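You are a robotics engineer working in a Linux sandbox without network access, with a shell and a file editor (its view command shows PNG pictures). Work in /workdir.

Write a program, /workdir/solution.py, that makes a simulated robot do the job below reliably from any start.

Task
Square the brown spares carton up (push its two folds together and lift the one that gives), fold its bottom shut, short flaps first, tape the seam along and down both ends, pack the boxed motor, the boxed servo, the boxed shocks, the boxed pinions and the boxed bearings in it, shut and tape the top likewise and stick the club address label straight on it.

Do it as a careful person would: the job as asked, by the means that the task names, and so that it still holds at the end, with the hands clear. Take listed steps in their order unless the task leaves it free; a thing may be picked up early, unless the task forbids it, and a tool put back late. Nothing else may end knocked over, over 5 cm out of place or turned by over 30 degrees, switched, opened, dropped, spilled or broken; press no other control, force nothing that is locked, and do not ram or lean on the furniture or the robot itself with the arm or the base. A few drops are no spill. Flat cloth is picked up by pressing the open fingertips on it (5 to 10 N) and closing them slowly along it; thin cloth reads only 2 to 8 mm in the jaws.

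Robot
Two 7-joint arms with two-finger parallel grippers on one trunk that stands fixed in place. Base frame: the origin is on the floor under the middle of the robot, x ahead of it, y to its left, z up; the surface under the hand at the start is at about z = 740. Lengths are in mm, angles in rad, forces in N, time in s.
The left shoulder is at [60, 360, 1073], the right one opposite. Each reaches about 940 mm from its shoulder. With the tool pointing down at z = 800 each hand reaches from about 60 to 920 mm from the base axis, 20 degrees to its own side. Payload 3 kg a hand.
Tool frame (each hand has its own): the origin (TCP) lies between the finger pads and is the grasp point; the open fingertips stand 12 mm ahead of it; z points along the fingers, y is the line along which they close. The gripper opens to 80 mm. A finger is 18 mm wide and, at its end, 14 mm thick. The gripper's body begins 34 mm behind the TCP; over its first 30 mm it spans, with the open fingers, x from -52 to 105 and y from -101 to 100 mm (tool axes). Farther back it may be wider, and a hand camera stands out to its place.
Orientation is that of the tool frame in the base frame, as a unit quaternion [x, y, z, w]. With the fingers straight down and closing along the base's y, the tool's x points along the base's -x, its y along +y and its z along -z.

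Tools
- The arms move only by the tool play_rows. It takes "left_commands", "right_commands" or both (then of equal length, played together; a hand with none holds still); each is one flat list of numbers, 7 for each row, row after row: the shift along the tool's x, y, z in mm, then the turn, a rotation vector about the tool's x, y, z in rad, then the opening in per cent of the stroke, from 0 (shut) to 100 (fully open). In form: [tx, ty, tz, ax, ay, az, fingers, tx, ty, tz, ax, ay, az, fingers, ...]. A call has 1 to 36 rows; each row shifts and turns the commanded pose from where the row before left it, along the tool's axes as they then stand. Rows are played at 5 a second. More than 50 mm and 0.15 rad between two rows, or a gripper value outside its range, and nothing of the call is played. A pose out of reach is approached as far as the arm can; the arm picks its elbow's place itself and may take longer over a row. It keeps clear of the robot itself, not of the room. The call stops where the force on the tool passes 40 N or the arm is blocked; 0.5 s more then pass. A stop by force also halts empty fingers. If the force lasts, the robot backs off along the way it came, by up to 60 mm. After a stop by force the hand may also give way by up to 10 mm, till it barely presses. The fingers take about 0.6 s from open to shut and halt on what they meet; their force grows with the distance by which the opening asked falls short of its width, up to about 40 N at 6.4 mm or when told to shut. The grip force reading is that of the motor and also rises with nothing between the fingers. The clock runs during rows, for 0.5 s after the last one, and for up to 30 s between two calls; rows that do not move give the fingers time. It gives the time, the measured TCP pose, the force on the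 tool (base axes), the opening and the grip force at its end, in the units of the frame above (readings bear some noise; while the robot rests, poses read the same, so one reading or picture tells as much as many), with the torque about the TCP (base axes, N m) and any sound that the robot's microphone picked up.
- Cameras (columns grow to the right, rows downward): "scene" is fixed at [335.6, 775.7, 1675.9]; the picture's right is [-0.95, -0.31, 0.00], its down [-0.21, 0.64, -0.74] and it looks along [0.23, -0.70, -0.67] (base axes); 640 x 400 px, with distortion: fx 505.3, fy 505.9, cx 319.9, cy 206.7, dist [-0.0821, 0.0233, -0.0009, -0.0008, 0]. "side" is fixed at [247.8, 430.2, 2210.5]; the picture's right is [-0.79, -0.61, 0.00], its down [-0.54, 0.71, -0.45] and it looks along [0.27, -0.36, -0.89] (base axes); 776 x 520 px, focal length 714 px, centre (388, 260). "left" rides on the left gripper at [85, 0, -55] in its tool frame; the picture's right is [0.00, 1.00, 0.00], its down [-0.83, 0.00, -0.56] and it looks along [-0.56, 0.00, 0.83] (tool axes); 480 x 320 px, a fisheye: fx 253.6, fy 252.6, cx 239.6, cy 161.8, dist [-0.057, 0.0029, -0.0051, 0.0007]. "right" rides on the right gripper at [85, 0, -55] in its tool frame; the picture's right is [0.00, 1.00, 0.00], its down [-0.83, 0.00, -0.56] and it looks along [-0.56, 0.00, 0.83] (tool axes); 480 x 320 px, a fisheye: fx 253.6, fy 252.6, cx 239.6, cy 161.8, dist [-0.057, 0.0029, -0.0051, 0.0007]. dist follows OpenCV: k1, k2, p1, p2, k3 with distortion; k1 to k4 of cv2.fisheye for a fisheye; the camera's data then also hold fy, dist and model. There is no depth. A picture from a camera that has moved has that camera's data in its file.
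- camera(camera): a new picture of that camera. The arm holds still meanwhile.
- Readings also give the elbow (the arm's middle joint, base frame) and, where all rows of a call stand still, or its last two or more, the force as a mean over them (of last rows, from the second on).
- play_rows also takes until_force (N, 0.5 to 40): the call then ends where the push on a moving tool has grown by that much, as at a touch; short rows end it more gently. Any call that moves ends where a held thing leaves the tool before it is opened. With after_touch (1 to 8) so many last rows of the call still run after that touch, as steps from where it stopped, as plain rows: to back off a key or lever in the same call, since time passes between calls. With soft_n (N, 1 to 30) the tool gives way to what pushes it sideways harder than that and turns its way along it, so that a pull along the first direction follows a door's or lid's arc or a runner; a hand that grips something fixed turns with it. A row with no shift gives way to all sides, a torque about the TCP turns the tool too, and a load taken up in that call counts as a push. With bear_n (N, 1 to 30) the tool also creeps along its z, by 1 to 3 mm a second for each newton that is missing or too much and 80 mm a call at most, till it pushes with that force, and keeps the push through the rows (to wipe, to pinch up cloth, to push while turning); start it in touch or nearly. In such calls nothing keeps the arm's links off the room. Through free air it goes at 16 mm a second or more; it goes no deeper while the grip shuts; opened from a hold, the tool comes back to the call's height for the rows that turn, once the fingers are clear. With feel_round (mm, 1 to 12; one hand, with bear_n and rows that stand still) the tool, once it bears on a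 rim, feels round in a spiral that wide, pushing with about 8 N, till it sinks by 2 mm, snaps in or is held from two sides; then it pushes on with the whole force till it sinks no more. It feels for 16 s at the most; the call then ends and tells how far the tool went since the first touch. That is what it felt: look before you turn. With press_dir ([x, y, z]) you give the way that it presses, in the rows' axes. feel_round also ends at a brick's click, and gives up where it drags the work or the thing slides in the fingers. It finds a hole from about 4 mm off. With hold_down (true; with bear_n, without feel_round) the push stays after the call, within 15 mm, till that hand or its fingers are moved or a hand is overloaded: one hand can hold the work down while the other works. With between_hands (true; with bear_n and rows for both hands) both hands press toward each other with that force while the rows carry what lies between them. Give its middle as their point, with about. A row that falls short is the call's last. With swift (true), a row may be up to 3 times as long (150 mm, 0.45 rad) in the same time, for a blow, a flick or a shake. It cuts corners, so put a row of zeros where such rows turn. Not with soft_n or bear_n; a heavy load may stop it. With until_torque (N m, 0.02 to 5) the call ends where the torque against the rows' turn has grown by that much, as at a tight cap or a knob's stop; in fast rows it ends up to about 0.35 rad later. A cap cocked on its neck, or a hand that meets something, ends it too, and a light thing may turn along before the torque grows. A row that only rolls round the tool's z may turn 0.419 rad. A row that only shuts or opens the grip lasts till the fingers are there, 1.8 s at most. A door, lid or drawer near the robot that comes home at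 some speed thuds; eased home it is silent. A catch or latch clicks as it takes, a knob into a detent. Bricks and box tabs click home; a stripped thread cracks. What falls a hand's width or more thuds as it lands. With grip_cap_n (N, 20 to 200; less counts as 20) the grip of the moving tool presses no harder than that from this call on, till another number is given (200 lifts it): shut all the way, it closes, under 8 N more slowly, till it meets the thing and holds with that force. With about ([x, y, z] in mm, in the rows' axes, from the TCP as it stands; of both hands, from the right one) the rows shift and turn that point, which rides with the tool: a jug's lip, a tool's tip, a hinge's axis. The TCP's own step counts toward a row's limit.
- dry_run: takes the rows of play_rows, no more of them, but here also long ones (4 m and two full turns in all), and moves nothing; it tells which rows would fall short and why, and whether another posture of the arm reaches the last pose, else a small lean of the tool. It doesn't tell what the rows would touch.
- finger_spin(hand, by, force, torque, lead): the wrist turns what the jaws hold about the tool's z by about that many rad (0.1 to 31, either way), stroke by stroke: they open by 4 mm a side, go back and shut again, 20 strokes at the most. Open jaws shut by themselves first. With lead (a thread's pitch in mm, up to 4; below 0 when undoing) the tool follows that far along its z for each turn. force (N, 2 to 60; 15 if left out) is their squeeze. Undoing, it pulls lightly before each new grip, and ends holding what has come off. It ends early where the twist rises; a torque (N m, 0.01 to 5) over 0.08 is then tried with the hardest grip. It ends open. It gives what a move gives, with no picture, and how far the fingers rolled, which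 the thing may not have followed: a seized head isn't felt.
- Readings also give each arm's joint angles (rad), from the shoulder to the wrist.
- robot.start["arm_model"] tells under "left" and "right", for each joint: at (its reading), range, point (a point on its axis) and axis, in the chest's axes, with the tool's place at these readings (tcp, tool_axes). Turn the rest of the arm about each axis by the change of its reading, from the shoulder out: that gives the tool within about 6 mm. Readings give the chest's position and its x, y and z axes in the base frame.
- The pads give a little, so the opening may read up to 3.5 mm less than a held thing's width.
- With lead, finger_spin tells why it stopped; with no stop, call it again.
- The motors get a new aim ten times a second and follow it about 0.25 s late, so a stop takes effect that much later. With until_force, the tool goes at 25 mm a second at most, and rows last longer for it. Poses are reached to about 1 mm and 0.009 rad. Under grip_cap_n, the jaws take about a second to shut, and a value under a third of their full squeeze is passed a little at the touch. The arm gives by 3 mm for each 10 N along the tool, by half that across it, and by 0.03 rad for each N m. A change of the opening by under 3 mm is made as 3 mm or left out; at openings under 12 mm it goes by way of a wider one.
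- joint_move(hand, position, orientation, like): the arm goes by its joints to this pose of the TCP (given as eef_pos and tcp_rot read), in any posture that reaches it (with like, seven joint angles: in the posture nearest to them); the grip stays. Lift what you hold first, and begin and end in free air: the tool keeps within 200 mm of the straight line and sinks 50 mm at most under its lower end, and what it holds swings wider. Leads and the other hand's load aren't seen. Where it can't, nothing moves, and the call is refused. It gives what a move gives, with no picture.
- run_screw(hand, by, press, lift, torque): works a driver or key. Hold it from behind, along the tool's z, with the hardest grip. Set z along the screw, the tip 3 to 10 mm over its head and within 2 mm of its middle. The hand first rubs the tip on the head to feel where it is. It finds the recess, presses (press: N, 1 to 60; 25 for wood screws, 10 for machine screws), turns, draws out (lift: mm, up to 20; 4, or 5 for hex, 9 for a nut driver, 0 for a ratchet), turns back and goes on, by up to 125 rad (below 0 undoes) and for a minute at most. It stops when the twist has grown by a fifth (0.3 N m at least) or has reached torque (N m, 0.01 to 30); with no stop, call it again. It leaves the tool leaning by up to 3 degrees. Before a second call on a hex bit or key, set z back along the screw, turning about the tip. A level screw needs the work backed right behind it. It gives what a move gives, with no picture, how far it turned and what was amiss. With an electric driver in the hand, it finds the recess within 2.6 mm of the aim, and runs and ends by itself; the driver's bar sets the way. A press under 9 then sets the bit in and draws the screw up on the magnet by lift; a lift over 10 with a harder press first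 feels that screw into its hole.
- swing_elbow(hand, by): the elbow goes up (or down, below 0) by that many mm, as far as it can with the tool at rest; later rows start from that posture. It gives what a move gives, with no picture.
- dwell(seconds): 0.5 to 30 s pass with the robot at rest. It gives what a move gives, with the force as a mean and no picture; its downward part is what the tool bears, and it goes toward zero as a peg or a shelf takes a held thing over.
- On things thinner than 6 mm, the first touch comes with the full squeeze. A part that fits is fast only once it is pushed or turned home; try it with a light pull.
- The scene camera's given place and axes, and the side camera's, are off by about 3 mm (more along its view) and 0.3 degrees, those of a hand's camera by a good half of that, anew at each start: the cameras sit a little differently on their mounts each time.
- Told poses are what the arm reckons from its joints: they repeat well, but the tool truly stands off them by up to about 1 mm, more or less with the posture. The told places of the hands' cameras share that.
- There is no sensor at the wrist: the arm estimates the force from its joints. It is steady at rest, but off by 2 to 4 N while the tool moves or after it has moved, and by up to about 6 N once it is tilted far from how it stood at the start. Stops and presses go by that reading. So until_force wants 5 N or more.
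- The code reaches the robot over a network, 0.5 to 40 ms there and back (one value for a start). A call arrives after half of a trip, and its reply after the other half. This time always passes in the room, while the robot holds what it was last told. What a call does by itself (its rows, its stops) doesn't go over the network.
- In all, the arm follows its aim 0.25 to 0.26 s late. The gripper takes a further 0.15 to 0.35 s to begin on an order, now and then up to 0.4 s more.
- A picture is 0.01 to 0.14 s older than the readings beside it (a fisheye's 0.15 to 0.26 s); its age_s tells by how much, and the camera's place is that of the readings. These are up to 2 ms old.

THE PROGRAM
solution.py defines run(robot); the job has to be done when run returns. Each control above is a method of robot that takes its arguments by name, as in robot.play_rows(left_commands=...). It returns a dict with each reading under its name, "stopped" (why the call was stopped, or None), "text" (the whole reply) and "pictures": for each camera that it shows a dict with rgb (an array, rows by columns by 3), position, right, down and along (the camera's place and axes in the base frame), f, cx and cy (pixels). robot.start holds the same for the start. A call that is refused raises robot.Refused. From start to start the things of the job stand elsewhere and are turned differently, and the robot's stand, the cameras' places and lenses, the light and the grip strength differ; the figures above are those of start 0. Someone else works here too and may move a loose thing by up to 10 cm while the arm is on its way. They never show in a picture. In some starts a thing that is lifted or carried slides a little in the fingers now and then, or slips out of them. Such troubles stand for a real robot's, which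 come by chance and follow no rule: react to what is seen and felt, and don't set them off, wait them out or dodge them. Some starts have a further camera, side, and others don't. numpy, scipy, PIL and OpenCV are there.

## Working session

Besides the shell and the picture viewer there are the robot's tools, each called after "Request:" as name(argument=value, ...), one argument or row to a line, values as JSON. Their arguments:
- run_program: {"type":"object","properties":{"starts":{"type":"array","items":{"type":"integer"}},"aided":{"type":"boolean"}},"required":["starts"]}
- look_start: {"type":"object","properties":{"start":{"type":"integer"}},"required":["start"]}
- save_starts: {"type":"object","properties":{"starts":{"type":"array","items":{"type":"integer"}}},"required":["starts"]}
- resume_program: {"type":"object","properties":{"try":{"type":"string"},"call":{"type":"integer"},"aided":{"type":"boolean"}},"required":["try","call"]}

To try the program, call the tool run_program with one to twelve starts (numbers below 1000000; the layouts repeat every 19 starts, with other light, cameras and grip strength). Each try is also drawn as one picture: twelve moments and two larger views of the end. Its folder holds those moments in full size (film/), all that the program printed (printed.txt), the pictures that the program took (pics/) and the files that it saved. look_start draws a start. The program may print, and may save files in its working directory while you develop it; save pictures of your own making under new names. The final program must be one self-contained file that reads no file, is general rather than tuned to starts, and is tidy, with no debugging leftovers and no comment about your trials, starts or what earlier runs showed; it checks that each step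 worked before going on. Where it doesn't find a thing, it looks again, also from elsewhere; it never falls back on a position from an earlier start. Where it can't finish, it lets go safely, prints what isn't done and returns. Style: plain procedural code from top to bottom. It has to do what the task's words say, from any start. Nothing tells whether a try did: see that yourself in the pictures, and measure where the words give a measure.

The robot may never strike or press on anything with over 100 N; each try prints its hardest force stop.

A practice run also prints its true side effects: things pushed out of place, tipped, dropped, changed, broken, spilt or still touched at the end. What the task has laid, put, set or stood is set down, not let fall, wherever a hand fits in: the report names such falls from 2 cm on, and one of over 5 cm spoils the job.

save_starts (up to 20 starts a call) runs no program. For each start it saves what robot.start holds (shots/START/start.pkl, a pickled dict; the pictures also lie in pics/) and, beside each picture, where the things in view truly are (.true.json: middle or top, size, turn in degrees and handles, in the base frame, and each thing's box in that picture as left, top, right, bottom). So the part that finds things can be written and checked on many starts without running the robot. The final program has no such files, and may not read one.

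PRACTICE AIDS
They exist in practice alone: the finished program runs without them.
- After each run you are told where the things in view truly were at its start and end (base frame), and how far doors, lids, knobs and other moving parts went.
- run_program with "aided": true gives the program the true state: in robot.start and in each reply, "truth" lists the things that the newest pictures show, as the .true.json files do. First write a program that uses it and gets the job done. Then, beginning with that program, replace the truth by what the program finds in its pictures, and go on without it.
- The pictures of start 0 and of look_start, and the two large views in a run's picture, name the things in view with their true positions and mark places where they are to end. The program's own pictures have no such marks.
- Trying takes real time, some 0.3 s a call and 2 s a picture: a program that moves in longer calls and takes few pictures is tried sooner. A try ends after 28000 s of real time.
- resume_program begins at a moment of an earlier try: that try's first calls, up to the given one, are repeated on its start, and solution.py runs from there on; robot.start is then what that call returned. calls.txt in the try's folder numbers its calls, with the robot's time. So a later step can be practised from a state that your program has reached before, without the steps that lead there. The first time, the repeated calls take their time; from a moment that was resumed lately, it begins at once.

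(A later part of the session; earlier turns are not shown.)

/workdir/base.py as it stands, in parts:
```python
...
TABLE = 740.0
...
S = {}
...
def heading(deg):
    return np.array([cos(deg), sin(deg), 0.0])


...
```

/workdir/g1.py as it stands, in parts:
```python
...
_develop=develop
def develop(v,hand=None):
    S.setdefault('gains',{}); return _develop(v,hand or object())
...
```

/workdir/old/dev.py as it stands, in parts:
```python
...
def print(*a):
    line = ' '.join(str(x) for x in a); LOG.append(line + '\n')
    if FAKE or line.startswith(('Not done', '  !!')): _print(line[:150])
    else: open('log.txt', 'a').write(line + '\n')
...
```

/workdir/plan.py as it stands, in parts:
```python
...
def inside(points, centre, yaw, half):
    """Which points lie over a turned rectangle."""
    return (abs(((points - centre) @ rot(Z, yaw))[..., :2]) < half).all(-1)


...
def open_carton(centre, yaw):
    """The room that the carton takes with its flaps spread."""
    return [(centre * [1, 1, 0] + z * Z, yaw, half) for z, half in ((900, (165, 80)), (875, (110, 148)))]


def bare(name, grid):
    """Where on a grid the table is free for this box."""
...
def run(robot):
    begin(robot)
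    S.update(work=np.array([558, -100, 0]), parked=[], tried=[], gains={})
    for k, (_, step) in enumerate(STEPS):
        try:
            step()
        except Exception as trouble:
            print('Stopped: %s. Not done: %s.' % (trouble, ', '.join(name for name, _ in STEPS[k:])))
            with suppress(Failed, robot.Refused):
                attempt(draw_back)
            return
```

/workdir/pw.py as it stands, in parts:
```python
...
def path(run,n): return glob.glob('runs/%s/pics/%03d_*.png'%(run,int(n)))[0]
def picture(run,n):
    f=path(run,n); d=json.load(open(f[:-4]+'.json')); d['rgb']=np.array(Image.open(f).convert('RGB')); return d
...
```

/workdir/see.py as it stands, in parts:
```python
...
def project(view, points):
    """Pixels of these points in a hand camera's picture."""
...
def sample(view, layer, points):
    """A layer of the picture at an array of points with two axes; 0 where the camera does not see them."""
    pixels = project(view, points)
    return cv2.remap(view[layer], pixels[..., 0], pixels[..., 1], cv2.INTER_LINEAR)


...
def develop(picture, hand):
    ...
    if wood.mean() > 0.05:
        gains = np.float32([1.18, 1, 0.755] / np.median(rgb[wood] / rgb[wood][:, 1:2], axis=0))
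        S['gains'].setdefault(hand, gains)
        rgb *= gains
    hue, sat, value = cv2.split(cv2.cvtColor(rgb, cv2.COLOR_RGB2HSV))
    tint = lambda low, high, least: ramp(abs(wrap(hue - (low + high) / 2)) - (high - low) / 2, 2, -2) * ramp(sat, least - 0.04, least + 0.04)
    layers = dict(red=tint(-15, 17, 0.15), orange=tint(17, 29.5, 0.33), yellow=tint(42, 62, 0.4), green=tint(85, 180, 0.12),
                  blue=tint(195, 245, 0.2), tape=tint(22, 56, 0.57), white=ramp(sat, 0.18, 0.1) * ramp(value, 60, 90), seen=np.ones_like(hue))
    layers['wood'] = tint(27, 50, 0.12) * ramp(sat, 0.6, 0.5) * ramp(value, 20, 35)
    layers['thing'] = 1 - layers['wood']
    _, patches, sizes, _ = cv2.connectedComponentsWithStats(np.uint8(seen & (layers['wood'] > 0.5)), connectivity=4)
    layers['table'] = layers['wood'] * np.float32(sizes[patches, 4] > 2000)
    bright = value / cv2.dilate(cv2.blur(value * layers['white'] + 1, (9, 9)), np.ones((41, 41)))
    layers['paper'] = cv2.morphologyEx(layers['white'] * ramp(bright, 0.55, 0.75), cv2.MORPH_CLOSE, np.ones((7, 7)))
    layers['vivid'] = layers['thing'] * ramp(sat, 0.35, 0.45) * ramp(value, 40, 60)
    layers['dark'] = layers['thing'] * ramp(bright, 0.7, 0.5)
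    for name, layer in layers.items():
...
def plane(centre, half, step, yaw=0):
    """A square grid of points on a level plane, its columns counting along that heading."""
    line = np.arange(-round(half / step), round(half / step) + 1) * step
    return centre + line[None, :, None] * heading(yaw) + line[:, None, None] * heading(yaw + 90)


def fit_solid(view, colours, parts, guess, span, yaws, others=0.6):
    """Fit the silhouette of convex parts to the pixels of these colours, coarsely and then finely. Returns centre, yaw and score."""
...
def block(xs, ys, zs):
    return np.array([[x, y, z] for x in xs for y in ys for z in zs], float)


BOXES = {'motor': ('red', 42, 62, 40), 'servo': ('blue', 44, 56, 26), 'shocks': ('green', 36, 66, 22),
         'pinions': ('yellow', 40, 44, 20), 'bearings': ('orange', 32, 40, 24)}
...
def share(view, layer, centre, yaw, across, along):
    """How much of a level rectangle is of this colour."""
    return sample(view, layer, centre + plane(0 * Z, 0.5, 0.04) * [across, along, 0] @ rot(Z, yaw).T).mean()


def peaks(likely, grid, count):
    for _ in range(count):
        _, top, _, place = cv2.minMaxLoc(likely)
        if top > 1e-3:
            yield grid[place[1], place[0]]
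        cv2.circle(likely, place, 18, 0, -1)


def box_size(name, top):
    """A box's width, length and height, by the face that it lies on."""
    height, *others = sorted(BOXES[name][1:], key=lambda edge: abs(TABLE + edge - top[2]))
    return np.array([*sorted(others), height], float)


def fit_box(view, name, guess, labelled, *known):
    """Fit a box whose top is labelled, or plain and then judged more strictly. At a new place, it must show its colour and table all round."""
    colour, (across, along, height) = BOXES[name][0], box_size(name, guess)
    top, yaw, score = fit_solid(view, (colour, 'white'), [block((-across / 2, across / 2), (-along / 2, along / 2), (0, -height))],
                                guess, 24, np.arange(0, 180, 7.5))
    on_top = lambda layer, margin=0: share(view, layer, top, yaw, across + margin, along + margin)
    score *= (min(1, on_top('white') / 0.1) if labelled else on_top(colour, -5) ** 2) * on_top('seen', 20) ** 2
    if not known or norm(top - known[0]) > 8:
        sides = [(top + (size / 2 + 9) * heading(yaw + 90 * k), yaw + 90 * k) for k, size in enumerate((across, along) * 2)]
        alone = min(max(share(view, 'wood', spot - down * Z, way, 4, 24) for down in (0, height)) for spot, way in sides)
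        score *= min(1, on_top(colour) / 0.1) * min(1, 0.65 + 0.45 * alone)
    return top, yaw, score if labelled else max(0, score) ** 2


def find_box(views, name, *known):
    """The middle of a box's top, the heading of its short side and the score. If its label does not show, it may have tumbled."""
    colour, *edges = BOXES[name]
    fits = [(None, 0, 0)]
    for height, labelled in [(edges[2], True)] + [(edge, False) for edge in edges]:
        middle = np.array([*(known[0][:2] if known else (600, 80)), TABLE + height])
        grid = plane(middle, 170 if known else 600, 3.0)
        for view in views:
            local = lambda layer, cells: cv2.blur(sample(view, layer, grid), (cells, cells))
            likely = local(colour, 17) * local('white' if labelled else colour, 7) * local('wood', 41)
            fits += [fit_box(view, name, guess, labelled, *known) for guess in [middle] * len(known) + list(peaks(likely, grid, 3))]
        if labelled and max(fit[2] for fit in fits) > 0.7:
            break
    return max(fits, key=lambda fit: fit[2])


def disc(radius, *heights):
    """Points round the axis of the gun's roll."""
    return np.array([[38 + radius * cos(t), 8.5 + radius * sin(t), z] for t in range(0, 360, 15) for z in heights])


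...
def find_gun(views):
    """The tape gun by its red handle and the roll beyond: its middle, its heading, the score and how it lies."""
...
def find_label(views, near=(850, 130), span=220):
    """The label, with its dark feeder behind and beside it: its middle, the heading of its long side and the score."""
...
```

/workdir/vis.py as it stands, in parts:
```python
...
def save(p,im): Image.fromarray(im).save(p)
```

```bash
cd /workdir; cat base.py; cat pw.py g1.py h7.py; tail -90 runs/106_start5006/calls.txt | cut -c1-200
```

```text
"""Make up the spares carton, pack the five boxes in it, tape it shut and label it.

Lengths are in mm and angles in degrees. A pose is a point and a matrix whose columns are the tool's axes.
"""
from contextlib import suppress
from itertools import product

import cv2
import numpy as np
from numpy.linalg import norm
from scipy.ndimage import grey_dilation
from scipy.spatial.distance import cdist
from scipy.spatial.transform import Rotation as Rot

X, Y, Z = np.eye(3)
TABLE = 740.0
HANDS = ('left', 'right')
SIDE = {'left': 1, 'right': -1}
S = {}


class Failed(Exception):
    """A step cannot be finished."""


class Missed(Exception):
    """A move did not go as planned, so the hands draw back and the step is tried anew."""


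class Short(Missed):
    """The arm has not got to where it was sent."""


# Geometry

def unit(v):
    v = np.asarray(v, float)
    return v / norm(v)


def rot(axis, deg):
    return Rot.from_rotvec(unit(axis) * np.radians(deg)).as_matrix()


def sin(deg):
    return np.sin(np.radians(deg))


def cos(deg):
    return np.cos(np.radians(deg))


def heading(deg):
    return np.array([cos(deg), sin(deg), 0.0])


def wrap(deg, period=360.0):
    return (deg + period / 2) % period - period / 2


def tool(z, x):
    """Tool axes with the fingers along z and the camera toward x."""
    z = unit(z)
    x = unit(np.asarray(x, float) - z * np.dot(x, z))
    return np.column_stack([x, np.cross(z, x), z])


def at(point, R, offset):
    """The pose that puts the tool's point `offset` on `point`."""
    return np.asarray(point, float) - R @ np.asarray(offset, float), R


DOWN = tool(-Z, -X)


# Moving the arms

def begin(robot):
    S.update(robot=robot, read=robot.start, heard=[], held=None, way={}, aim={}, grip={}, model=robot.start.get('arm_model'))
    for hand in HANDS:
        S['aim'][hand] = pose(hand)
        S['grip'][hand] = min(80.0, width(hand))


def pose(hand):
    r = S['read']
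    return np.array(r[hand + '_eef_pos'], float), Rot.from_quat(r[hand + '_tcp_rot']).as_matrix()


def aim(hand):
    return S['aim'][hand]


def width(hand):
    return S['read'][hand + '_gripper_width']


def force(hand):
    return np.array(S['read'][hand + '_wrist_force'], float)


def heard(reply):
    lines = [line[6:] for line in reply['text'].split('\n') if line.startswith('heard:')]
    return [sound.strip() for line in lines for sound in line.split(',')]


def between(a, b, share):
    turn = Rot.from_matrix(a[1].T @ b[1]).as_rotvec()
    return a[0] + (b[0] - a[0]) * share, a[1] @ Rot.from_rotvec(turn * share).as_matrix()


def gap(a, b):
    return norm(b[0] - a[0]), Rot.from_matrix(a[1].T @ b[1]).magnitude()


def move(left=None, right=None, speed=220.0, spin=0.7, **options):
    """Take the hands through their poses, in step with each other, on straight lines."""
    paths = {h: ([p] if isinstance(p[0], np.ndarray) else list(p)) for h, p in zip(HANDS, (left, right)) if p is not None}
    legs = max(len(p) for p in paths.values())
    paths = {h: [aim(h)] + p + [p[-1]] * (legs - len(p)) for h, p in paths.items()}
    times = [0.0]
    for k in range(legs):
        gaps = [gap(p[k], p[k + 1]) for p in paths.values()]
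        times.append(times[-1] + max(max(d / speed, a / spin, 1e-4) for d, a in gaps))
    count = max(1, int(np.ceil(times[-1] * 5)))
    marks = np.interp(np.linspace(0, times[-1], count + 1)[1:], times, np.arange(legs + 1))
    dense = {h: [between(p[min(int(m), legs - 1)], p[min(int(m), legs - 1) + 1], m - min(int(m), legs - 1))
                 for m in marks] for h, p in paths.items()}
    return play(dense, **options)


def play(dense, **options):
    """Play poses row by row. Tells whether a touch that was waited for came; any other stop is a miss."""
    count = len(next(iter(dense.values())))
    size = int(np.ceil(count / np.ceil(count / 36)))
    S['way'] = {hand: [aim(hand)] + path for hand, path in dense.items()}
    for first in range(0, count, size):
        commands = {}
        for hand, path in dense.items():
            p, R = aim(hand)
            rows = []
            for q, Q in path[first:first + size]:
                rows += [*(R.T @ (q - p)), *Rot.from_matrix(R.T @ Q).as_rotvec(), S['grip'][hand] / 0.8]
                p, R = q, Q
            commands[hand + '_commands'] = [float(v) for v in rows]
            S['aim'][hand] = p, R
        S['read'] = reply = S['robot'].play_rows(**commands, **options)
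        S['heard'] += heard(reply)
        if reply['stopped']:
            S['aim'] = {hand: pose(hand) for hand in HANDS}
            if 'until_force' in options or 'left the tool' in reply['stopped']:
                S['way'] = {}
            if 'until_force' in options:
                return True
            raise Missed(reply['stopped'])
        if 'out of reach' in reply['text']:
            short = max(gap(aim(hand), pose(hand))[0] for hand in dense) > 12
            S['aim'].update({hand: pose(hand) for hand in dense if short or hand + ' hand out of reach' in reply['text']})
            if short:
                raise Short('out of reach')
    S['way'] = {}
    return False


def retrace():
    """Go back the way that a move came before it was cut short."""
    if S['way']:
        got = np.argmin(sum(np.array([gap(pose(hand), step) for step in way]) @ [1, 150] for hand, way in S['way'].items()))
        move(**{hand: way[got::-1] for hand, way in S['way'].items()}, speed=80, spin=0.5)


def wait(seconds):
    S['read'] = S['robot'].dwell(seconds=seconds)


def go(hand, target, **options):
    return move(**{hand: target}, **options)


def shifted(hand, by):
    return aim(hand)[0] + by, aim(hand)[1]


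def lift_hands(height=1010):
    if min(aim(hand)[0][2] for hand in HANDS) < height:
        with suppress(Short):
            move(*[shifted(hand, max(0, height - aim(hand)[0][2]) * Z) for hand in HANDS])


def jaws(left=None, right=None):
    """Set the openings in mm and wait for the fingers."""
    asked = {h: w for h, w in zip(HANDS, (left, right)) if w is not None}
    S['grip'].update(asked)
    play({h: [aim(h)] * 4 for h in asked})


def holding():
    return S['held'] and S['held'][1] < width(S['held'][0]) < S['held'][2]


def grasp(hand, least, most, put_back):
    """Shut the fingers on a thing whose width lies in this range, and note how to set it down after a miss."""
    jaws(**{hand: 0})
    S['held'] = hand, least, most, put_back
    if not holding():
        raise Missed('the fingers hold nothing')


def let_go(hand, opening):
    S['held'] = None
    jaws(**{hand: opening})


def arm(hand, angles):
    """The tool's pose and the arm's Jacobian at these joint angles."""
    model = S['model'][hand]
    R, t, points, axes = np.eye(3), np.array(S['read']['chest position'], float), [], []
    for point, axis, turn in zip(model['point'], model['axis'], np.subtract(angles, model['at'])):
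        points.append(R @ point + t)
        axes.append(R @ axis)
        R = R @ rot(axis, np.degrees(turn))
        t = points[-1] - R @ point
    tcp = R @ model['tcp'] + t
    return tcp, R @ np.transpose(model['tool_axes']), np.hstack([np.cross(axes, tcp - points) / 300, axes]).T


def route(hand, target, steps=24):
    """A straight way to a pose on which the wrist rolls the way round that its range allows."""
    p, R = aim(hand)
    normal = np.cross(R[:, 2], target[1][:, 2])
    tilt = normal / max(norm(normal), 1e-9) * np.arctan2(norm(normal), R[:, 2] @ target[1][:, 2])
    left_over = (Rot.from_rotvec(tilt).as_matrix() @ R).T @ target[1]
    roll = np.degrees(np.arctan2(left_over[1, 0], left_over[0, 0]))
    way = lambda roll: [(p + (target[0] - p) * s, Rot.from_rotvec(tilt * s).as_matrix() @ R @ rot(Z, roll * s))
                        for s in np.linspace(0, 1, steps + 1)[1:]]
    angles = np.array(S['read'][hand + '_joint angles'], float)
    for q, Q in way(roll):
        tcp, axes, J = arm(hand, angles)
        error = np.r_[(q - tcp) / 300, Rot.from_matrix(Q @ axes.T).as_rotvec()]
        angles += J.T @ np.linalg.solve(J @ J.T + 1e-3 * np.eye(6), error)
    turns = round((angles[6] - np.mean(S['model'][hand]['range'][6])) / (2 * np.pi))
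    return way(roll - 360 * turns * np.sign(arm(hand, angles)[2][3:, 6] @ target[1][:, 2]))


def travel(left=None, right=None, **options):
    """Go through free air to these poses."""
    return move(*[None if p is None else route(h, p) for h, p in zip(HANDS, (left, right))], **options)


def posture(hand, target, like):
    """Go to a pose by the joints, so that the arm stands about like these angles."""
    with suppress(S['robot'].Refused):
        S['read'] = S['robot'].joint_move(hand=hand, position=target[0].tolist(), orientation=Rot.from_matrix(target[1]).as_quat().tolist(), like=like)
        S['aim'][hand] = pose(hand)


def camera_pose(eye, target, top):
    """The tool pose that puts the hand's camera at `eye`, looking at `target`, the picture's top toward `top`."""
    along = unit(np.asarray(target, float) - eye)
    down = unit(-np.asarray(top, float) + along * np.dot(top, along))
    R = tool(0.827 * along - 0.562 * down, -0.562 * along - 0.827 * down)
    return at(eye, R, [85, 0, -55])
import glob,sys,json,numpy as np
from PIL import Image, ImageDraw
def path(run,n): return glob.glob('runs/%s/pics/%03d_*.png'%(run,int(n)))[0]
def picture(run,n):
    f=path(run,n); d=json.load(open(f[:-4]+'.json')); d['rgb']=np.array(Image.open(f).convert('RGB')); return d
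if __name__=='__main__':
    run=sys.argv[1]; ns=sys.argv[2:]; cols=min(3,len(ns)) if len(ns)!=4 else 2
    W=Image.new('RGB',(480*cols,320*((len(ns)+cols-1)//cols)))
    for i,n in enumerate(ns):
        im=Image.open(path(run,n)).convert('RGB'); ImageDraw.Draw(im).text((4,4),n,fill=(255,255,0)); W.paste(im,(480*(i%cols),320*(i//cols)))
    W.save('v/a.png')
import pickle,glob,sys
exec(open('base.py').read()+open('see.py').read()+open('steps.py').read()+open('plan.py').read())
_develop=develop
def develop(v,hand=None):
    S.setdefault('gains',{}); return _develop(v,hand or object())
def load(run,k):
    D=pickle.load(open('runs/%s/state%d.pkl'%(run,k),'rb'))
    for key in ('views','close','survey'):
        if key in D: D[key]=[develop(v) for v in D[key]]
    S.clear(); S.update(D); S.setdefault('tried',[]); return D
if __name__=='__main__':
  for run in sorted(glob.glob('runs/07[04]_*')):
    run=run[5:]; load(run,1); S['tried']=[]
    out=[]
    for name,(top,yaw) in S['boxes'].items():
        S['solids']=S['fixtures']; g=grips(name,top,yaw,*TO_PARK)
        S['solids']=S['fixtures']+open_carton(S['work'],0); e=easiest(name,top,yaw,*TO_PACK)
        if not g or g[0][0]>0.65: out.append('%s %s park %.1f %s tilt %d pack %.1f'%(name,np.round(top[:2]),g[0][0],g[0][1],np.degrees(np.arccos(-g[0][2][1][2,2])),e) if g else name+' none')
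    print(run,int(run.split('start')[1])%19,'|'.join(out))
from g1 import *
from pw import picture
for n in (5,636,639):
    v=develop(picture('102_start219',n),'left'); print(n,v['light'].dtype,find_label([v],np.array([824,118,815.]),100))
505 981.2 s dwell
506 981.3 s camera
507 982.9 s play_rows
508 984.6 s play_rows
509 987.6 s play_rows
510 989.4 s play_rows
511 990.3 s play_rows
512 992.2 s play_rows
513 997.4 s play_rows
514 999.4 s play_rows
515 1000.9 s play_rows
516 1002.6 s play_rows
517 1004.4 s play_rows
518 1005.1 s play_rows
519 1007.7 s play_rows
520 1008.7 s dwell
521 1008.8 s camera
522 1008.8 s camera
523 1012.9 s play_rows
524 1016.9 s play_rows
525 1017.8 s play_rows
526 1018.9 s dwell
527 1018.9 s camera
528 1020.2 s play_rows
529 1024.2 s play_rows
530 1026.9 s play_rows
531 1028.0 s dwell
532 1028.0 s camera
533 1028.1 s camera
534 1031.8 s play_rows
535 1032.8 s dwell
536 1032.9 s camera
537 1033.0 s camera
538 1039.4 s play_rows
539 1040.5 s dwell
540 1040.5 s camera
541 1040.5 s camera
542 1044.3 s play_rows
543 1045.3 s dwell
544 1045.4 s camera
545 1045.4 s camera
546 1054.1 s play_rows
547 1055.1 s dwell
548 1055.2 s camera
549 1055.2 s camera
550 1058.2 s play_rows
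551 1059.2 s dwell
552 1059.3 s camera
553 1059.3 s camera
554 1069.4 s play_rows
555 1070.5 s play_rows
556 1073.6 s play_rows
557 1075.5 s play_rows
558 1076.5 s dwell
559 1076.6 s camera
560 1076.6 s camera
561 1080.6 s play_rows
562 1082.5 s play_rows
563 1083.7 s play_rows
564 1084.7 s dwell
565 1084.7 s camera
566 1086.2 s play_rows
567 1088.3 s play_rows
568 1090.5 s play_rows
569 1091.5 s dwell
570 1091.6 s camera
571 1091.6 s camera
572 1095.4 s play_rows
573 1096.4 s dwell
574 1096.4 s camera
575 1096.5 s camera
576 1103.1 s play_rows
577 1104.1 s dwell
578 1104.2 s camera
579 1104.2 s camera
580 1107.2 s play_rows
581 1108.2 s dwell
582 1108.3 s camera
583 1108.3 s camera
584 1116.9 s play_rows
585 1118.0 s dwell
586 1118.0 s camera
587 1118.1 s camera
588 1121.1 s play_rows
589 1122.1 s dwell
590 1122.2 s camera
591 1122.2 s camera
592 1132.2 s play_rows
593 1133.3 s play_rows
594 1135.7 s play_rows
```

```bash
cd /workdir; python3 pw.py 106_start5006 600 604 611 617 622 627 631 635 639; tail -55 runs/106_start5006/calls.txt | tr '\n' ';' | cut -c1-2000; cat h3.py
```

```text
540 1040.5 s camera;541 1040.5 s camera;542 1044.3 s play_rows;543 1045.3 s dwell;544 1045.4 s camera;545 1045.4 s camera;546 1054.1 s play_rows;547 1055.1 s dwell;548 1055.2 s camera;549 1055.2 s camera;550 1058.2 s play_rows;551 1059.2 s dwell;552 1059.3 s camera;553 1059.3 s camera;554 1069.4 s play_rows;555 1070.5 s play_rows;556 1073.6 s play_rows;557 1075.5 s play_rows;558 1076.5 s dwell;559 1076.6 s camera;560 1076.6 s camera;561 1080.6 s play_rows;562 1082.5 s play_rows;563 1083.7 s play_rows;564 1084.7 s dwell;565 1084.7 s camera;566 1086.2 s play_rows;567 1088.3 s play_rows;568 1090.5 s play_rows;569 1091.5 s dwell;570 1091.6 s camera;571 1091.6 s camera;572 1095.4 s play_rows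;573 1096.4 s dwell;574 1096.4 s camera;575 1096.5 s camera;576 1103.1 s play_rows;577 1104.1 s dwell;578 1104.2 s camera;579 1104.2 s camera;580 1107.2 s play_rows;581 1108.2 s dwell;582 1108.3 s camera;583 1108.3 s camera;584 1116.9 s play_rows;585 1118.0 s dwell;586 1118.0 s camera;587 1118.1 s camera;588 1121.1 s play_rows;589 1122.1 s dwell;590 1122.2 s camera;591 1122.2 s camera;592 1132.2 s play_rows;593 1133.3 s play_rows;594 1135.7 s play_rows;
import pickle,glob,sys,re
exec(open('base.py').read()+open('see.py').read())
cv2.setNumThreads(1)
runs=sorted(glob.glob('runs/09[0129]_start*'))[int(sys.argv[1])::2]
_fit=fit_box; LOG=[]
for run in runs:
    try: views=[develop(pickle.load(open(glob.glob('%s/pic%04d_*.pkl'%(run,n))[0],'rb'))[0]) for n in (4,5,8,9)]
    except IndexError: continue
    out=[]
    for name in BOXES:
        LOG.clear()
        def fit_box(view,name,guess,labelled,*known):
            r=_fit(view,name,guess,labelled,*known); LOG.append((labelled,)+r); return r[0],r[1],min(r[2],0.69)
        find_box(views,name)
        best=max((l for l in LOG if l[0]),key=lambda l:l[3])
        far=max([l for l in LOG if not l[0] and norm((l[1]-best[1])[:2])>45] or [(0,Z*0,0,0)],key=lambda l:l[3])
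        near=max([l[3] for l in LOG if not l[0] and norm((l[1]-best[1])[:2])<=45] or [0])
        out.append('%s %.2f n%.2f f%.2f%s'%(name[:2],best[3],near,far[3],'(%d,%d,%d)'%tuple(far[1]) if far[3]>0.35 else ''))
    print(run[5:],' | '.join(out),flush=True)
```

View /workdir/v/a.png

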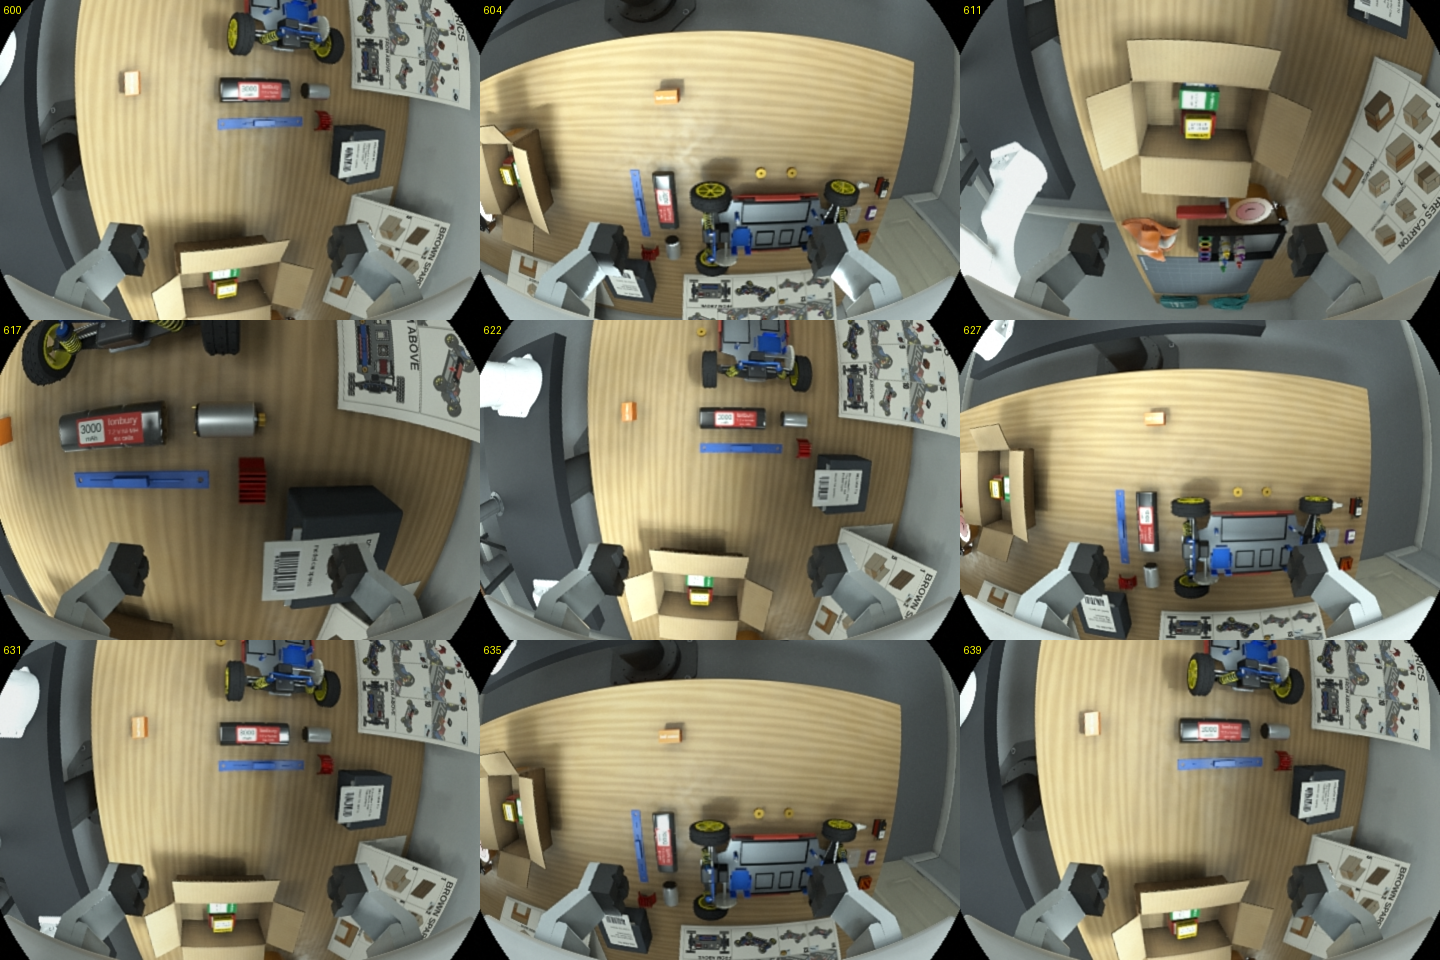

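```bash
cd /workdir; ls runs/106_start5006/pics/*.png | xargs -n1 basename | tr '\n' ' '; cat > h9.py <<'E'
from g1 import *
from pw import picture,path
import glob
run='106_start5006'
ns=sorted(int(f.split('/')[-1][:3]) for f in glob.glob('runs/%s/pics/*.png'%run) if ('left' in f or 'right' in f) and not '/000' in f)
V={}
for n in ns[:2]+[n for n in ns if n>500]:
    hand='left' if 'left' in path(run,n) else 'right'
    V[n]=develop(picture(run,n),hand)
true=np.array([407,240,772.])
for n,v in V.items():
    if share(v,'seen',true,90,40,40)<0.9: continue
    t,y,s=fit_box(v,'bearings',true,False)
    t2,y2,s2=fit_solid(v,('orange','white'),[block((-12,12),(-20,20),(0,-32))],true,24,np.arange(0,180,7.5))
    f=find_box([v],'bearings')
    print(n,np.round(t),round(y),'%.2f'%s,'raw %.2f'%s2,'top orange %.2f white %.2f wood %.2f'%tuple(share(v,l,t,y,19,35) for l in ('orange','white','wood')),'found',np.round(f[0]) if f[0] is not None else None,'%.2f'%f[2])
E
python3 h9.py
```

```text
000_left.png 000_right.png 000_scene.png 000_side.png 004_left.png 005_right.png 009_left.png 010_right.png 016_left.png 036_left.png 056_left.png 073_left.png 088_left.png 098_left.png 109_left.png 128_left.png 134_left.png 135_right.png 138_left.png 139_right.png 147_left.png 156_left.png 171_right.png 189_left.png 190_right.png 201_left.png 202_right.png 222_left.png 223_right.png 239_left.png 240_right.png 251_left.png 252_right.png 263_left.png 264_right.png 280_left.png 281_right.png 293_left.png 294_right.png 298_right.png 310_left.png 311_right.png 315_right.png 331_right.png 373_right.png 376_right.png 387_left.png 388_right.png 394_right.png 409_left.png 410_right.png 421_left.png 422_right.png 438_left.png 439_right.png 444_left.png 459_left.png 460_right.png 465_left.png 480_left.png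 481_right.png 486_left.png 500_left.png 501_right.png 507_right.png 513_right.png 532_left.png 533_right.png 538_right.png 550_left.png 551_right.png 556_right.png 572_left.png 573_right.png 578_left.png 583_left.png 584_right.png 587_left.png 588_right.png 592_left.png 593_right.png 596_left.png 597_right.png 600_left.png 601_right.png 604_left.png 605_right.png 611_left.png 612_right.png 617_left.png 622_left.png 623_right.png 627_left.png 628_right.png 631_left.png 632_right.png 635_left.png 636_right.png 639_left.png 640_right.png 643_left.png 644_right.png 4 [369. 206. 772.] -10 0.00 raw 0.00 top orange 0.00 white 0.00 wood 1.00 found [700.  -3. 764.] 0.61
501 [414. 218. 772.] -4 0.05 raw 0.68 top orange 0.61 white 0.00 wood 0.24 found [419. 200. 780.] 0.36
533 [414. 219. 772.] -5 0.04 raw 0.67 top orange 0.57 white 0.00 wood 0.26 found [615. 235. 764.] 0.39
551 [415. 217. 772.] -5 0.07 raw 0.68 top orange 0.65 white 0.00 wood 0.25 found [419. 200. 780.] 0.40
573 [414. 216. 772.] -3 0.07 raw 0.68 top orange 0.65 white 0.00 wood 0.19 found [601. 226. 764.] 0.42
578 [412. 242. 772.] 0 0.08 raw 0.70 top orange 0.64 white 0.00 wood 0.14 found [409. 242. 764.] 0.11
583 [406. 243. 772.] 1 0.11 raw 0.70 top orange 0.70 white 0.00 wood 0.61 found [ 532. -186.  764.] 0.22
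587 [409. 241. 772.] 8 0.00 raw 0.22 top orange 0.18 white 0.03 wood 0.91 found [ 536. -217.  764.] 0.30
592 [421. 243. 772.] 162 0.01 raw 0.33 top orange 0.57 white 0.00 wood 0.60 found [ 536. -198.  764.] 0.27
596 [397. 249. 772.] 137 0.00 raw 0.33 top orange 0.43 white 0.00 wood 0.82 found [397. 249. 772.] 0.00
600 [415. 244. 772.] 1 0.00 raw 0.25 top orange 0.27 white 0.10 wood 0.81 found [768. 220. 764.] 0.68
604 [398. 248. 772.] 142 0.00 raw 0.30 top orange 0.32 white 0.00 wood 0.79 found [ 766. -520.  764.] 0.27
612 [415. 218. 772.] -4 0.07 raw 0.68 top orange 0.63 white 0.00 wood 0.23 found [616. 235. 764.] 0.39
622 [406. 243. 772.] -1 0.05 raw 0.64 top orange 0.58 white 0.00 wood 0.69 found [610. 385. 764.] 0.21
627 [408. 248. 772.] 61 0.00 raw 0.27 top orange 0.24 white 0.06 wood 0.83 found [ 535. -218.  764.] 0.26
631 [422. 244. 772.] 9 0.01 raw 0.32 top orange 0.54 white 0.00 wood 0.60 found [ 535. -196.  764.] 0.24
635 [397. 249. 772.] 137 0.00 raw 0.32 top orange 0.42 white 0.00 wood 0.83 found [ 733. -481.  764.] 0.02
639 [403. 243. 772.] 95 0.00 raw 0.23 top orange 0.24 white 0.10 wood 0.82 found [ 532. -206.  764.] 0.29
643 [400. 249. 772.] 119 0.00 raw 0.34 top orange 0.38 white 0.00 wood 0.80 found [ 770. -525.  764.] 0.25
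```

```bash
cd /workdir; cat >> h9.py <<'E'
from PIL import Image
tiles=[]
for n in (578,583,587,592,596,600,622,627):
    v=V[n]; c=project(v,true[None])[0].astype(int)
    x0,y0=max(0,c[0]-30),max(0,c[1]-30)
    cut=lambda a: cv2.resize(np.ascontiguousarray(a[y0:y0+60,x0:x0+60]),(180,180),interpolation=cv2.INTER_NEAREST)
    rgb=np.exp(v['light'])-10
    hsv=cv2.cvtColor(rgb.astype(np.float32),cv2.COLOR_RGB2HSV)
    print(n,c,v['rgb'][c[1],c[0]],np.round(hsv[c[1],c[0]],2),'table',v['rgb'][c[1]+20,c[0]+20],np.round(hsv[c[1]+20,c[0]+20],2))
    tiles.append(np.vstack([cut(v['rgb']),cut(np.uint8(np.clip(rgb,0,255))),cut(np.uint8(255*np.dstack([v['orange'],v['wood']*0.5,v['white']])))]))
Image.fromarray(np.hstack(tiles)).save('v/a.png')
E
python3 h9.py | tail -8
```

```text
578 [240 106] [239 142  31] [ 29.18   0.85 260.24] table [180 165 120] [ 34.54   0.35 195.74]
583 [146  93] [255 220 164] [ 29.56   0.39 274.63] table [212 195 148] [ 34.59   0.33 228.18]
587 [195  98] [255 253 223] [3.3050e+01 1.9000e-01 2.7567e+02] table [225 209 162] [ 34.58   0.32 243.87]
592 [137  88] [240 224 175] [ 34.51   0.31 260.35] table [216 201 152] [ 35.7    0.33 233.51]
596 [190  96] [251 235 193] [ 31.69   0.3  271.06] table [215 201 158] [ 34.02   0.31 234.02]
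600 [131  84] [250 251 231] [2.9380e+01 1.5000e-01 2.7389e+02] table [223 207 159] [ 34.46   0.34 243.74]
622 [147  93] [255 220 160] [ 30.83   0.4  273.83] table [214 196 149] [ 34.21   0.33 230.39]
627 [194  98] [255 255 223] [3.7090e+01 1.9000e-01 2.7674e+02] table [242 225 175] [ 34.5    0.32 260.82]
```

View /workdir/v/a.png

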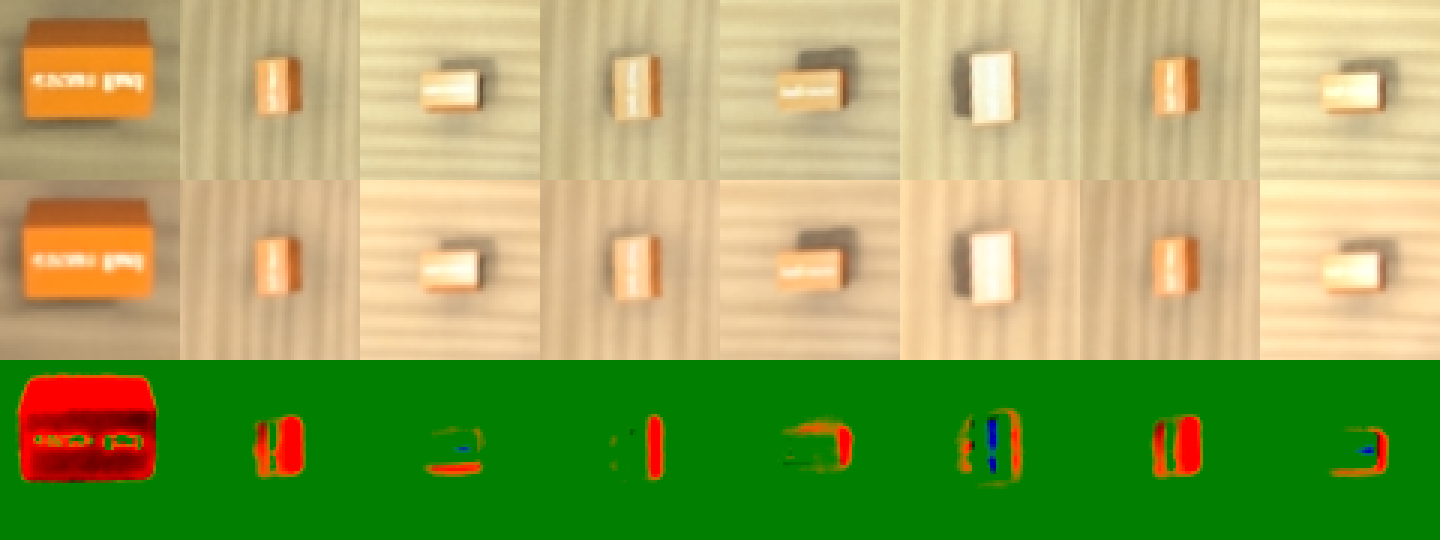

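```bash
cd /workdir; for r in runs/10[126]_start*; do echo $r $(ls $r/pics/*.png | wc -l) $(tail -1 $r/calls.txt); done; cp see.py see_v103.py; cp plan.py plan_v103.py; python3 - <<'E'
s=open('see.py').read()
s=s.replace("""    layers['wood'] = tint(""","""    layers['orange'] = cv2.morphologyEx(np.maximum(layers['orange'], tint(17, 36, 0.66)), cv2.MORPH_CLOSE, np.ones((5, 5)))
    layers['wood'] = tint(""")
open('see.py','w').write(s)
E
python3 h9.py | head -20
```

```text
runs/101_start209 74 578 1083.0 s play_rows
runs/101_start210 72 558 1054.2 s play_rows
runs/101_start211 72 553 1080.2 s joint_move
runs/101_start212 74 571 1056.5 s joint_move
runs/101_start213 315 1074 1736.4 s play_rows
runs/101_start214 88 628 1218.0 s play_rows
runs/102_start213 79 612 1144.2 s play_rows
runs/102_start215 90 645 1168.5 s play_rows
runs/102_start216 77 593 1113.2 s play_rows
runs/102_start217 74 578 1092.6 s play_rows
runs/102_start218 76 582 1085.6 s play_rows
runs/102_start219 80 589 1124.3 s play_rows
runs/106_start219 90 659 1251.0 s play_rows
runs/106_start5006 102 594 1135.7 s play_rows
runs/106_start5019 141 857 1712.3 s joint_move
runs/106_start5025 76 588 1122.9 s play_rows
runs/106_start5034 81 625 1163.8 s play_rows
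runs/106_start5049 88 647 1211.7 s play_rows
4 [369. 206. 772.] -10 0.00 raw 0.00 top orange 0.00 white 0.00 wood 1.00 found [701.  -4. 764.] 0.61
501 [414. 218. 772.] -4 0.06 raw 0.68 top orange 0.64 white 0.00 wood 0.24 found [419. 201. 780.] 0.35
533 [414. 219. 772.] -5 0.05 raw 0.68 top orange 0.59 white 0.00 wood 0.26 found [615. 235. 764.] 0.39
551 [415. 217. 772.] -5 0.08 raw 0.68 top orange 0.66 white 0.00 wood 0.25 found [419. 200. 780.] 0.41
573 [414. 216. 772.] -3 0.08 raw 0.69 top orange 0.68 white 0.00 wood 0.19 found [419. 200. 780.] 0.33
578 [411. 242. 772.] 1 0.82 raw 0.90 top orange 1.00 white 0.00 wood 0.14 found [411. 242. 772.] 0.82
583 [406. 243. 772.] 1 0.43 raw 0.80 top orange 0.91 white 0.00 wood 0.61 found [404. 243. 764.] 0.44
587 [408. 244. 772.] 62 0.00 raw 0.22 top orange 0.24 white 0.03 wood 0.88 found [ 700. -415.  780.] 0.16
592 [421. 243. 772.] 162 0.01 raw 0.33 top orange 0.57 white 0.00 wood 0.60 found [ 535. -199.  764.] 0.32
596 [399. 249. 772.] 130 0.00 raw 0.34 top orange 0.43 white 0.00 wood 0.84 found [ 523. -238.  772.] 0.11
600 [415. 244. 772.] 1 0.00 raw 0.25 top orange 0.28 white 0.10 wood 0.81 found [768. 220. 764.] 0.69
604 [398. 248. 772.] 142 0.00 raw 0.31 top orange 0.34 white 0.00 wood 0.79 found [ 763. -516.  764.] 0.35
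612 [415. 218. 772.] -4 0.07 raw 0.68 top orange 0.64 white 0.00 wood 0.23 found [419. 201. 780.] 0.32
622 [406. 243. 772.] -1 0.32 raw 0.77 top orange 0.86 white 0.00 wood 0.69 found [404. 243. 764.] 0.37
627 [408. 248. 772.] 61 0.00 raw 0.28 top orange 0.24 white 0.06 wood 0.83 found [ 698. -418.  780.] 0.17
631 [408. 243. 772.] 0 0.00 raw 0.30 top orange 0.11 white 0.00 wood 0.97 found [ 535. -197.  764.] 0.34
635 [398. 248. 772.] 138 0.00 raw 0.34 top orange 0.44 white 0.00 wood 0.83 found [ 521. -231.  780.] 0.08
639 [403. 244. 772.] 95 0.00 raw 0.24 top orange 0.25 white 0.10 wood 0.83 found [ 532. -205.  764.] 0.29
643 [400. 249. 772.] 120 0.00 raw 0.35 top orange 0.41 white 0.00 wood 0.79 found [ 771. -526.  764.] 0.24
578 [240 106] [239 142  31] [ 29.18   0.85 260.24] table [180 165 120] [ 34.54   0.35 195.74]
```

```bash
cd /workdir; python3 - <<'E'
s=open('see.py').read()
a=s.index('def fit_box('); b=s.index('def disc(')
s=s[:a]+'''def fit_box(view, name, guess, labelled, *known):
    """Fit a box whose top is labelled or plain. At a new place, it must show its colour and table all round, and should not be old clutter."""
    colour, (across, along, height) = BOXES[name][0], box_size(name, guess)
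    top, yaw, score = fit_solid(view, (colour, 'white'), [block((-across / 2, across / 2), (-along / 2, along / 2), (0, -height))],
                                guess, 24, np.arange(0, 180, 7.5))
    on_top = lambda layer, margin=0: share(view, layer, top, yaw, across + margin, along + margin)
    score *= (min(1, on_top('white') / 0.1) if labelled else on_top(colour, -5) ** 2) * on_top('seen', 20) ** 2
    if not known or norm(top - known[0]) > 8:
        sides = [(top + (size / 2 + 9) * heading(yaw + 90 * k), yaw + 90 * k) for k, size in enumerate((across, along) * 2)]
        alone = min(max(share(view, 'wood', spot - down * Z, way, 4, 24) for down in (0, height)) for spot, way in sides)
        score *= min(1, on_top(colour) / 0.1) * min(1, 0.65 + 0.45 * alone)
        if S['views']:
            foot = plane(top - height * Z, 10, 5)
            score *= 0.5 + 0.5 * np.mean(bare(name, foot) & ~np.any([inside(foot, *solid) for solid in S['solids']], axis=0))
    return top, yaw, score


def find_box(views, name, *known):
    """The middle of a box's top, the heading of its short side and the score. Once the work has begun, it may have tumbled."""
    colour, *edges = BOXES[name]
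    fits = [(None, 0, 0)]
    for height, labelled in [(edges[2], True)] + [(edge, False) for edge in edges if S['views']]:
        middle = np.array([*(known[0][:2] if known else (600, 80)), TABLE + height])
        grid = plane(middle, 170 if known else 600, 3.0)
        for view in views:
            local = lambda layer, cells: cv2.blur(sample(view, layer, grid), (cells, cells))
            likely = local(colour, 17) * local('white' if labelled else colour, 7) * local('wood', 41)
            fits += [fit_box(view, name, guess, labelled, *known) for guess in [middle] * len(known) + list(peaks(likely, grid, 3))]
        if labelled and max(fit[2] for fit in fits) > 0.7:
            break
    return max(fits, key=lambda fit: fit[2])


'''+s[b:]
open('see.py','w').write(s)
s=open('plan.py').read()
s=s.replace("parked=[], tried=[], gains={})","parked=[], tried=[], views=[], gains={})")
open('plan.py','w').write(s)
E
cat > h10.py <<'E'
# replay of all box searches of a finished run
from g1 import *
from pw import picture,path
import glob,sys,time
cv2.setNumThreads(1)
run=sys.argv[1]
ns=sorted(int(f.split('/')[-1].split('_')[0]) for f in glob.glob('runs/%s/pics/*.png'%run) if ('left' in f or 'right' in f) and not '/000' in f)
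S.update(gains={},views=[],tried=[],parked=[])
def V(n): return _develop(picture(run,n),'left' if 'left' in path(run,n) else 'right')
from g1 import _develop
S['survey']=[V(n) for n in ns[:4]]
S['boxes']={}
for name in BOXES:
    f=find_box(S['survey'],name); S['boxes'][name]=f[:2]; print(name,np.round(f[0]),round(f[1]),'%.2f'%f[2])
gun,turn,_,_=find_gun(S['survey']); label,along,_=find_label(S['survey'])
S['views'],S['survey']=S['survey'],[]
S['solids']=[(label + 26 * heading(along) + 4 * Z, along, (64, 63)), (label + 4 * Z, along, (61, 42)), (gun + 26 * Z, turn, (158, 68))]
S['solids']+=open_carton(np.array([558,np.clip(gun[1]+325,-170,-70),0]),0)
for group in sys.argv[2:]:
    S['survey']=[V(int(n)) for n in group.split(',')]
    keep=S['boxes']
    for name in BOXES:
        S['boxes']={}
        t=time.time(); f=find_box(S['survey'],name); print(group,name,np.round(f[0]),round(f[1]),'%.2f'%f[2],'%.1fs'%(time.time()-t))
E
python3 h10.py 106_start5006 583,584,587,588 592,593,596,597 600,601,604,605 622,623,627,628; cat shots/5006/pics/*scene.true.json | head -c 1500
```

```text
motor [613.   9. 780.] 113 0.87
servo [681.  89. 766.] 108 0.85
shocks [429.  20. 762.] 96 0.89
pinions [792. -49. 760.] 163 0.72
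bearings [708.  -6. 764.] 90 0.73
583,584,587,588 motor [776. 136. 802.] 159 0.31 3.8s
583,584,587,588 servo [598. 148. 766.] 59 0.28 2.7s
583,584,587,588 shocks [ 557. -133.  762.] 85 0.33 2.6s
583,584,587,588 pinions [ 551. -204.  784.] 95 0.22 2.5s
583,584,587,588 bearings [404. 243. 764.] 4 0.66 2.8s
592,593,596,597 motor [771. 134. 802.] 150 0.33 4.0s
592,593,596,597 servo [586. 155. 766.] 72 0.27 2.9s
592,593,596,597 shocks [ 553. -201.  762.] 88 0.31 3.1s
592,593,596,597 pinions [ 570. -225.  760.] 67 0.23 2.7s
592,593,596,597 bearings [ 708. -414.  780.] 12 0.33 2.7s
600,601,604,605 motor [762. 130. 802.] 142 0.46 3.7s
600,601,604,605 servo [642. 146. 766.] 120 0.24 2.7s
600,601,604,605 shocks [ 561. -208.  762.] 88 0.26 2.6s
600,601,604,605 pinions [599. 311. 760.] 38 0.30 2.7s
600,601,604,605 bearings [768. 220. 764.] 90 0.68 2.6s
622,623,627,628 motor [596. 218. 780.] 86 0.29 3.8s
622,623,627,628 servo [653. 147. 766.] 58 0.28 2.6s
622,623,627,628 shocks [ 547. -193.  762.] 92 0.31 2.6s
622,623,627,628 pinions [ 551. -204.  784.] 92 0.22 2.4s
622,623,627,628 bearings [404. 243. 764.] 2 0.61 2.6s
{"time_s": 0.0, "things": [{"name": "brown spares carton", "centre": [613.0, -239.0, 742.0], "size": [200.0, 101.0, 4.0], "yaw": -145.0, "tilt": 0, "foot_top_z": [740.0, 743.0]}, {"name": "boxed motor", "centre": [610.0, 8.0, 760.0], "size": [42.0, 62.0, 40.0], "yaw": -67.0, "tilt": 0, "foot_top_z": [740.0, 780.0], "box": [275, 166, 303, 199]}, {"name": "brown spares carton inside", "top": [588.0, -202.0, 813.0], "size": [188.0, 128.0], "yaw": -145.0}, {"name": "boxed servo", "centre": [677.0, 86.0, 753.0], "size": [44.0, 56.0, 26.0], "yaw": -75.0, "tilt": 0, "foot_top_z": [740.0, 766.0], "box": [295, 149, 325, 173]}, {"name": "boxed shocks", "centre": [428.0, 19.0, 751.0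], "size": [36.0, 66.0, 22.0], "yaw": -86.0, "tilt": 0, "foot_top_z": [740.0, 762.0], "box": [187, 181, 220, 204]}, {"name": "boxed pinions", "centre": [787.0, -48.0, 750.0], "size": [44.0, 40.0, 20.0], "yaw": 72.0, "tilt": 0, "foot_top_z": [740.0, 760.0], "box": [360, 182, 380, 202]}, {"name": "boxed bearings", "centre": [703.0, -5.0, 752.0], "size": [40.0, 32.0, 24.0], "yaw": 173.0, "tilt": 0, "foot_top_z": [740.0, 764.0], "box": [320, 175, 339, 193]}, {"name": "club address label", "centre": [849.0, 87.0, 815.0], "size": [76.0, 114.0, 0.0], "yaw": -89.0, "tilt": 0, "foot_top_z": [814.0, 816.0], "box": [355, 119, 411, 143]}, {"name": "brown spares carton back wall", "centre": [498.0, -318.0, 751.0], "moves": "turns", "axis": [-0.57, 0.82, 0.0], "pivot": [415.0, -375.0, 749.0], "now": 178.0, "shut_open": [90
```

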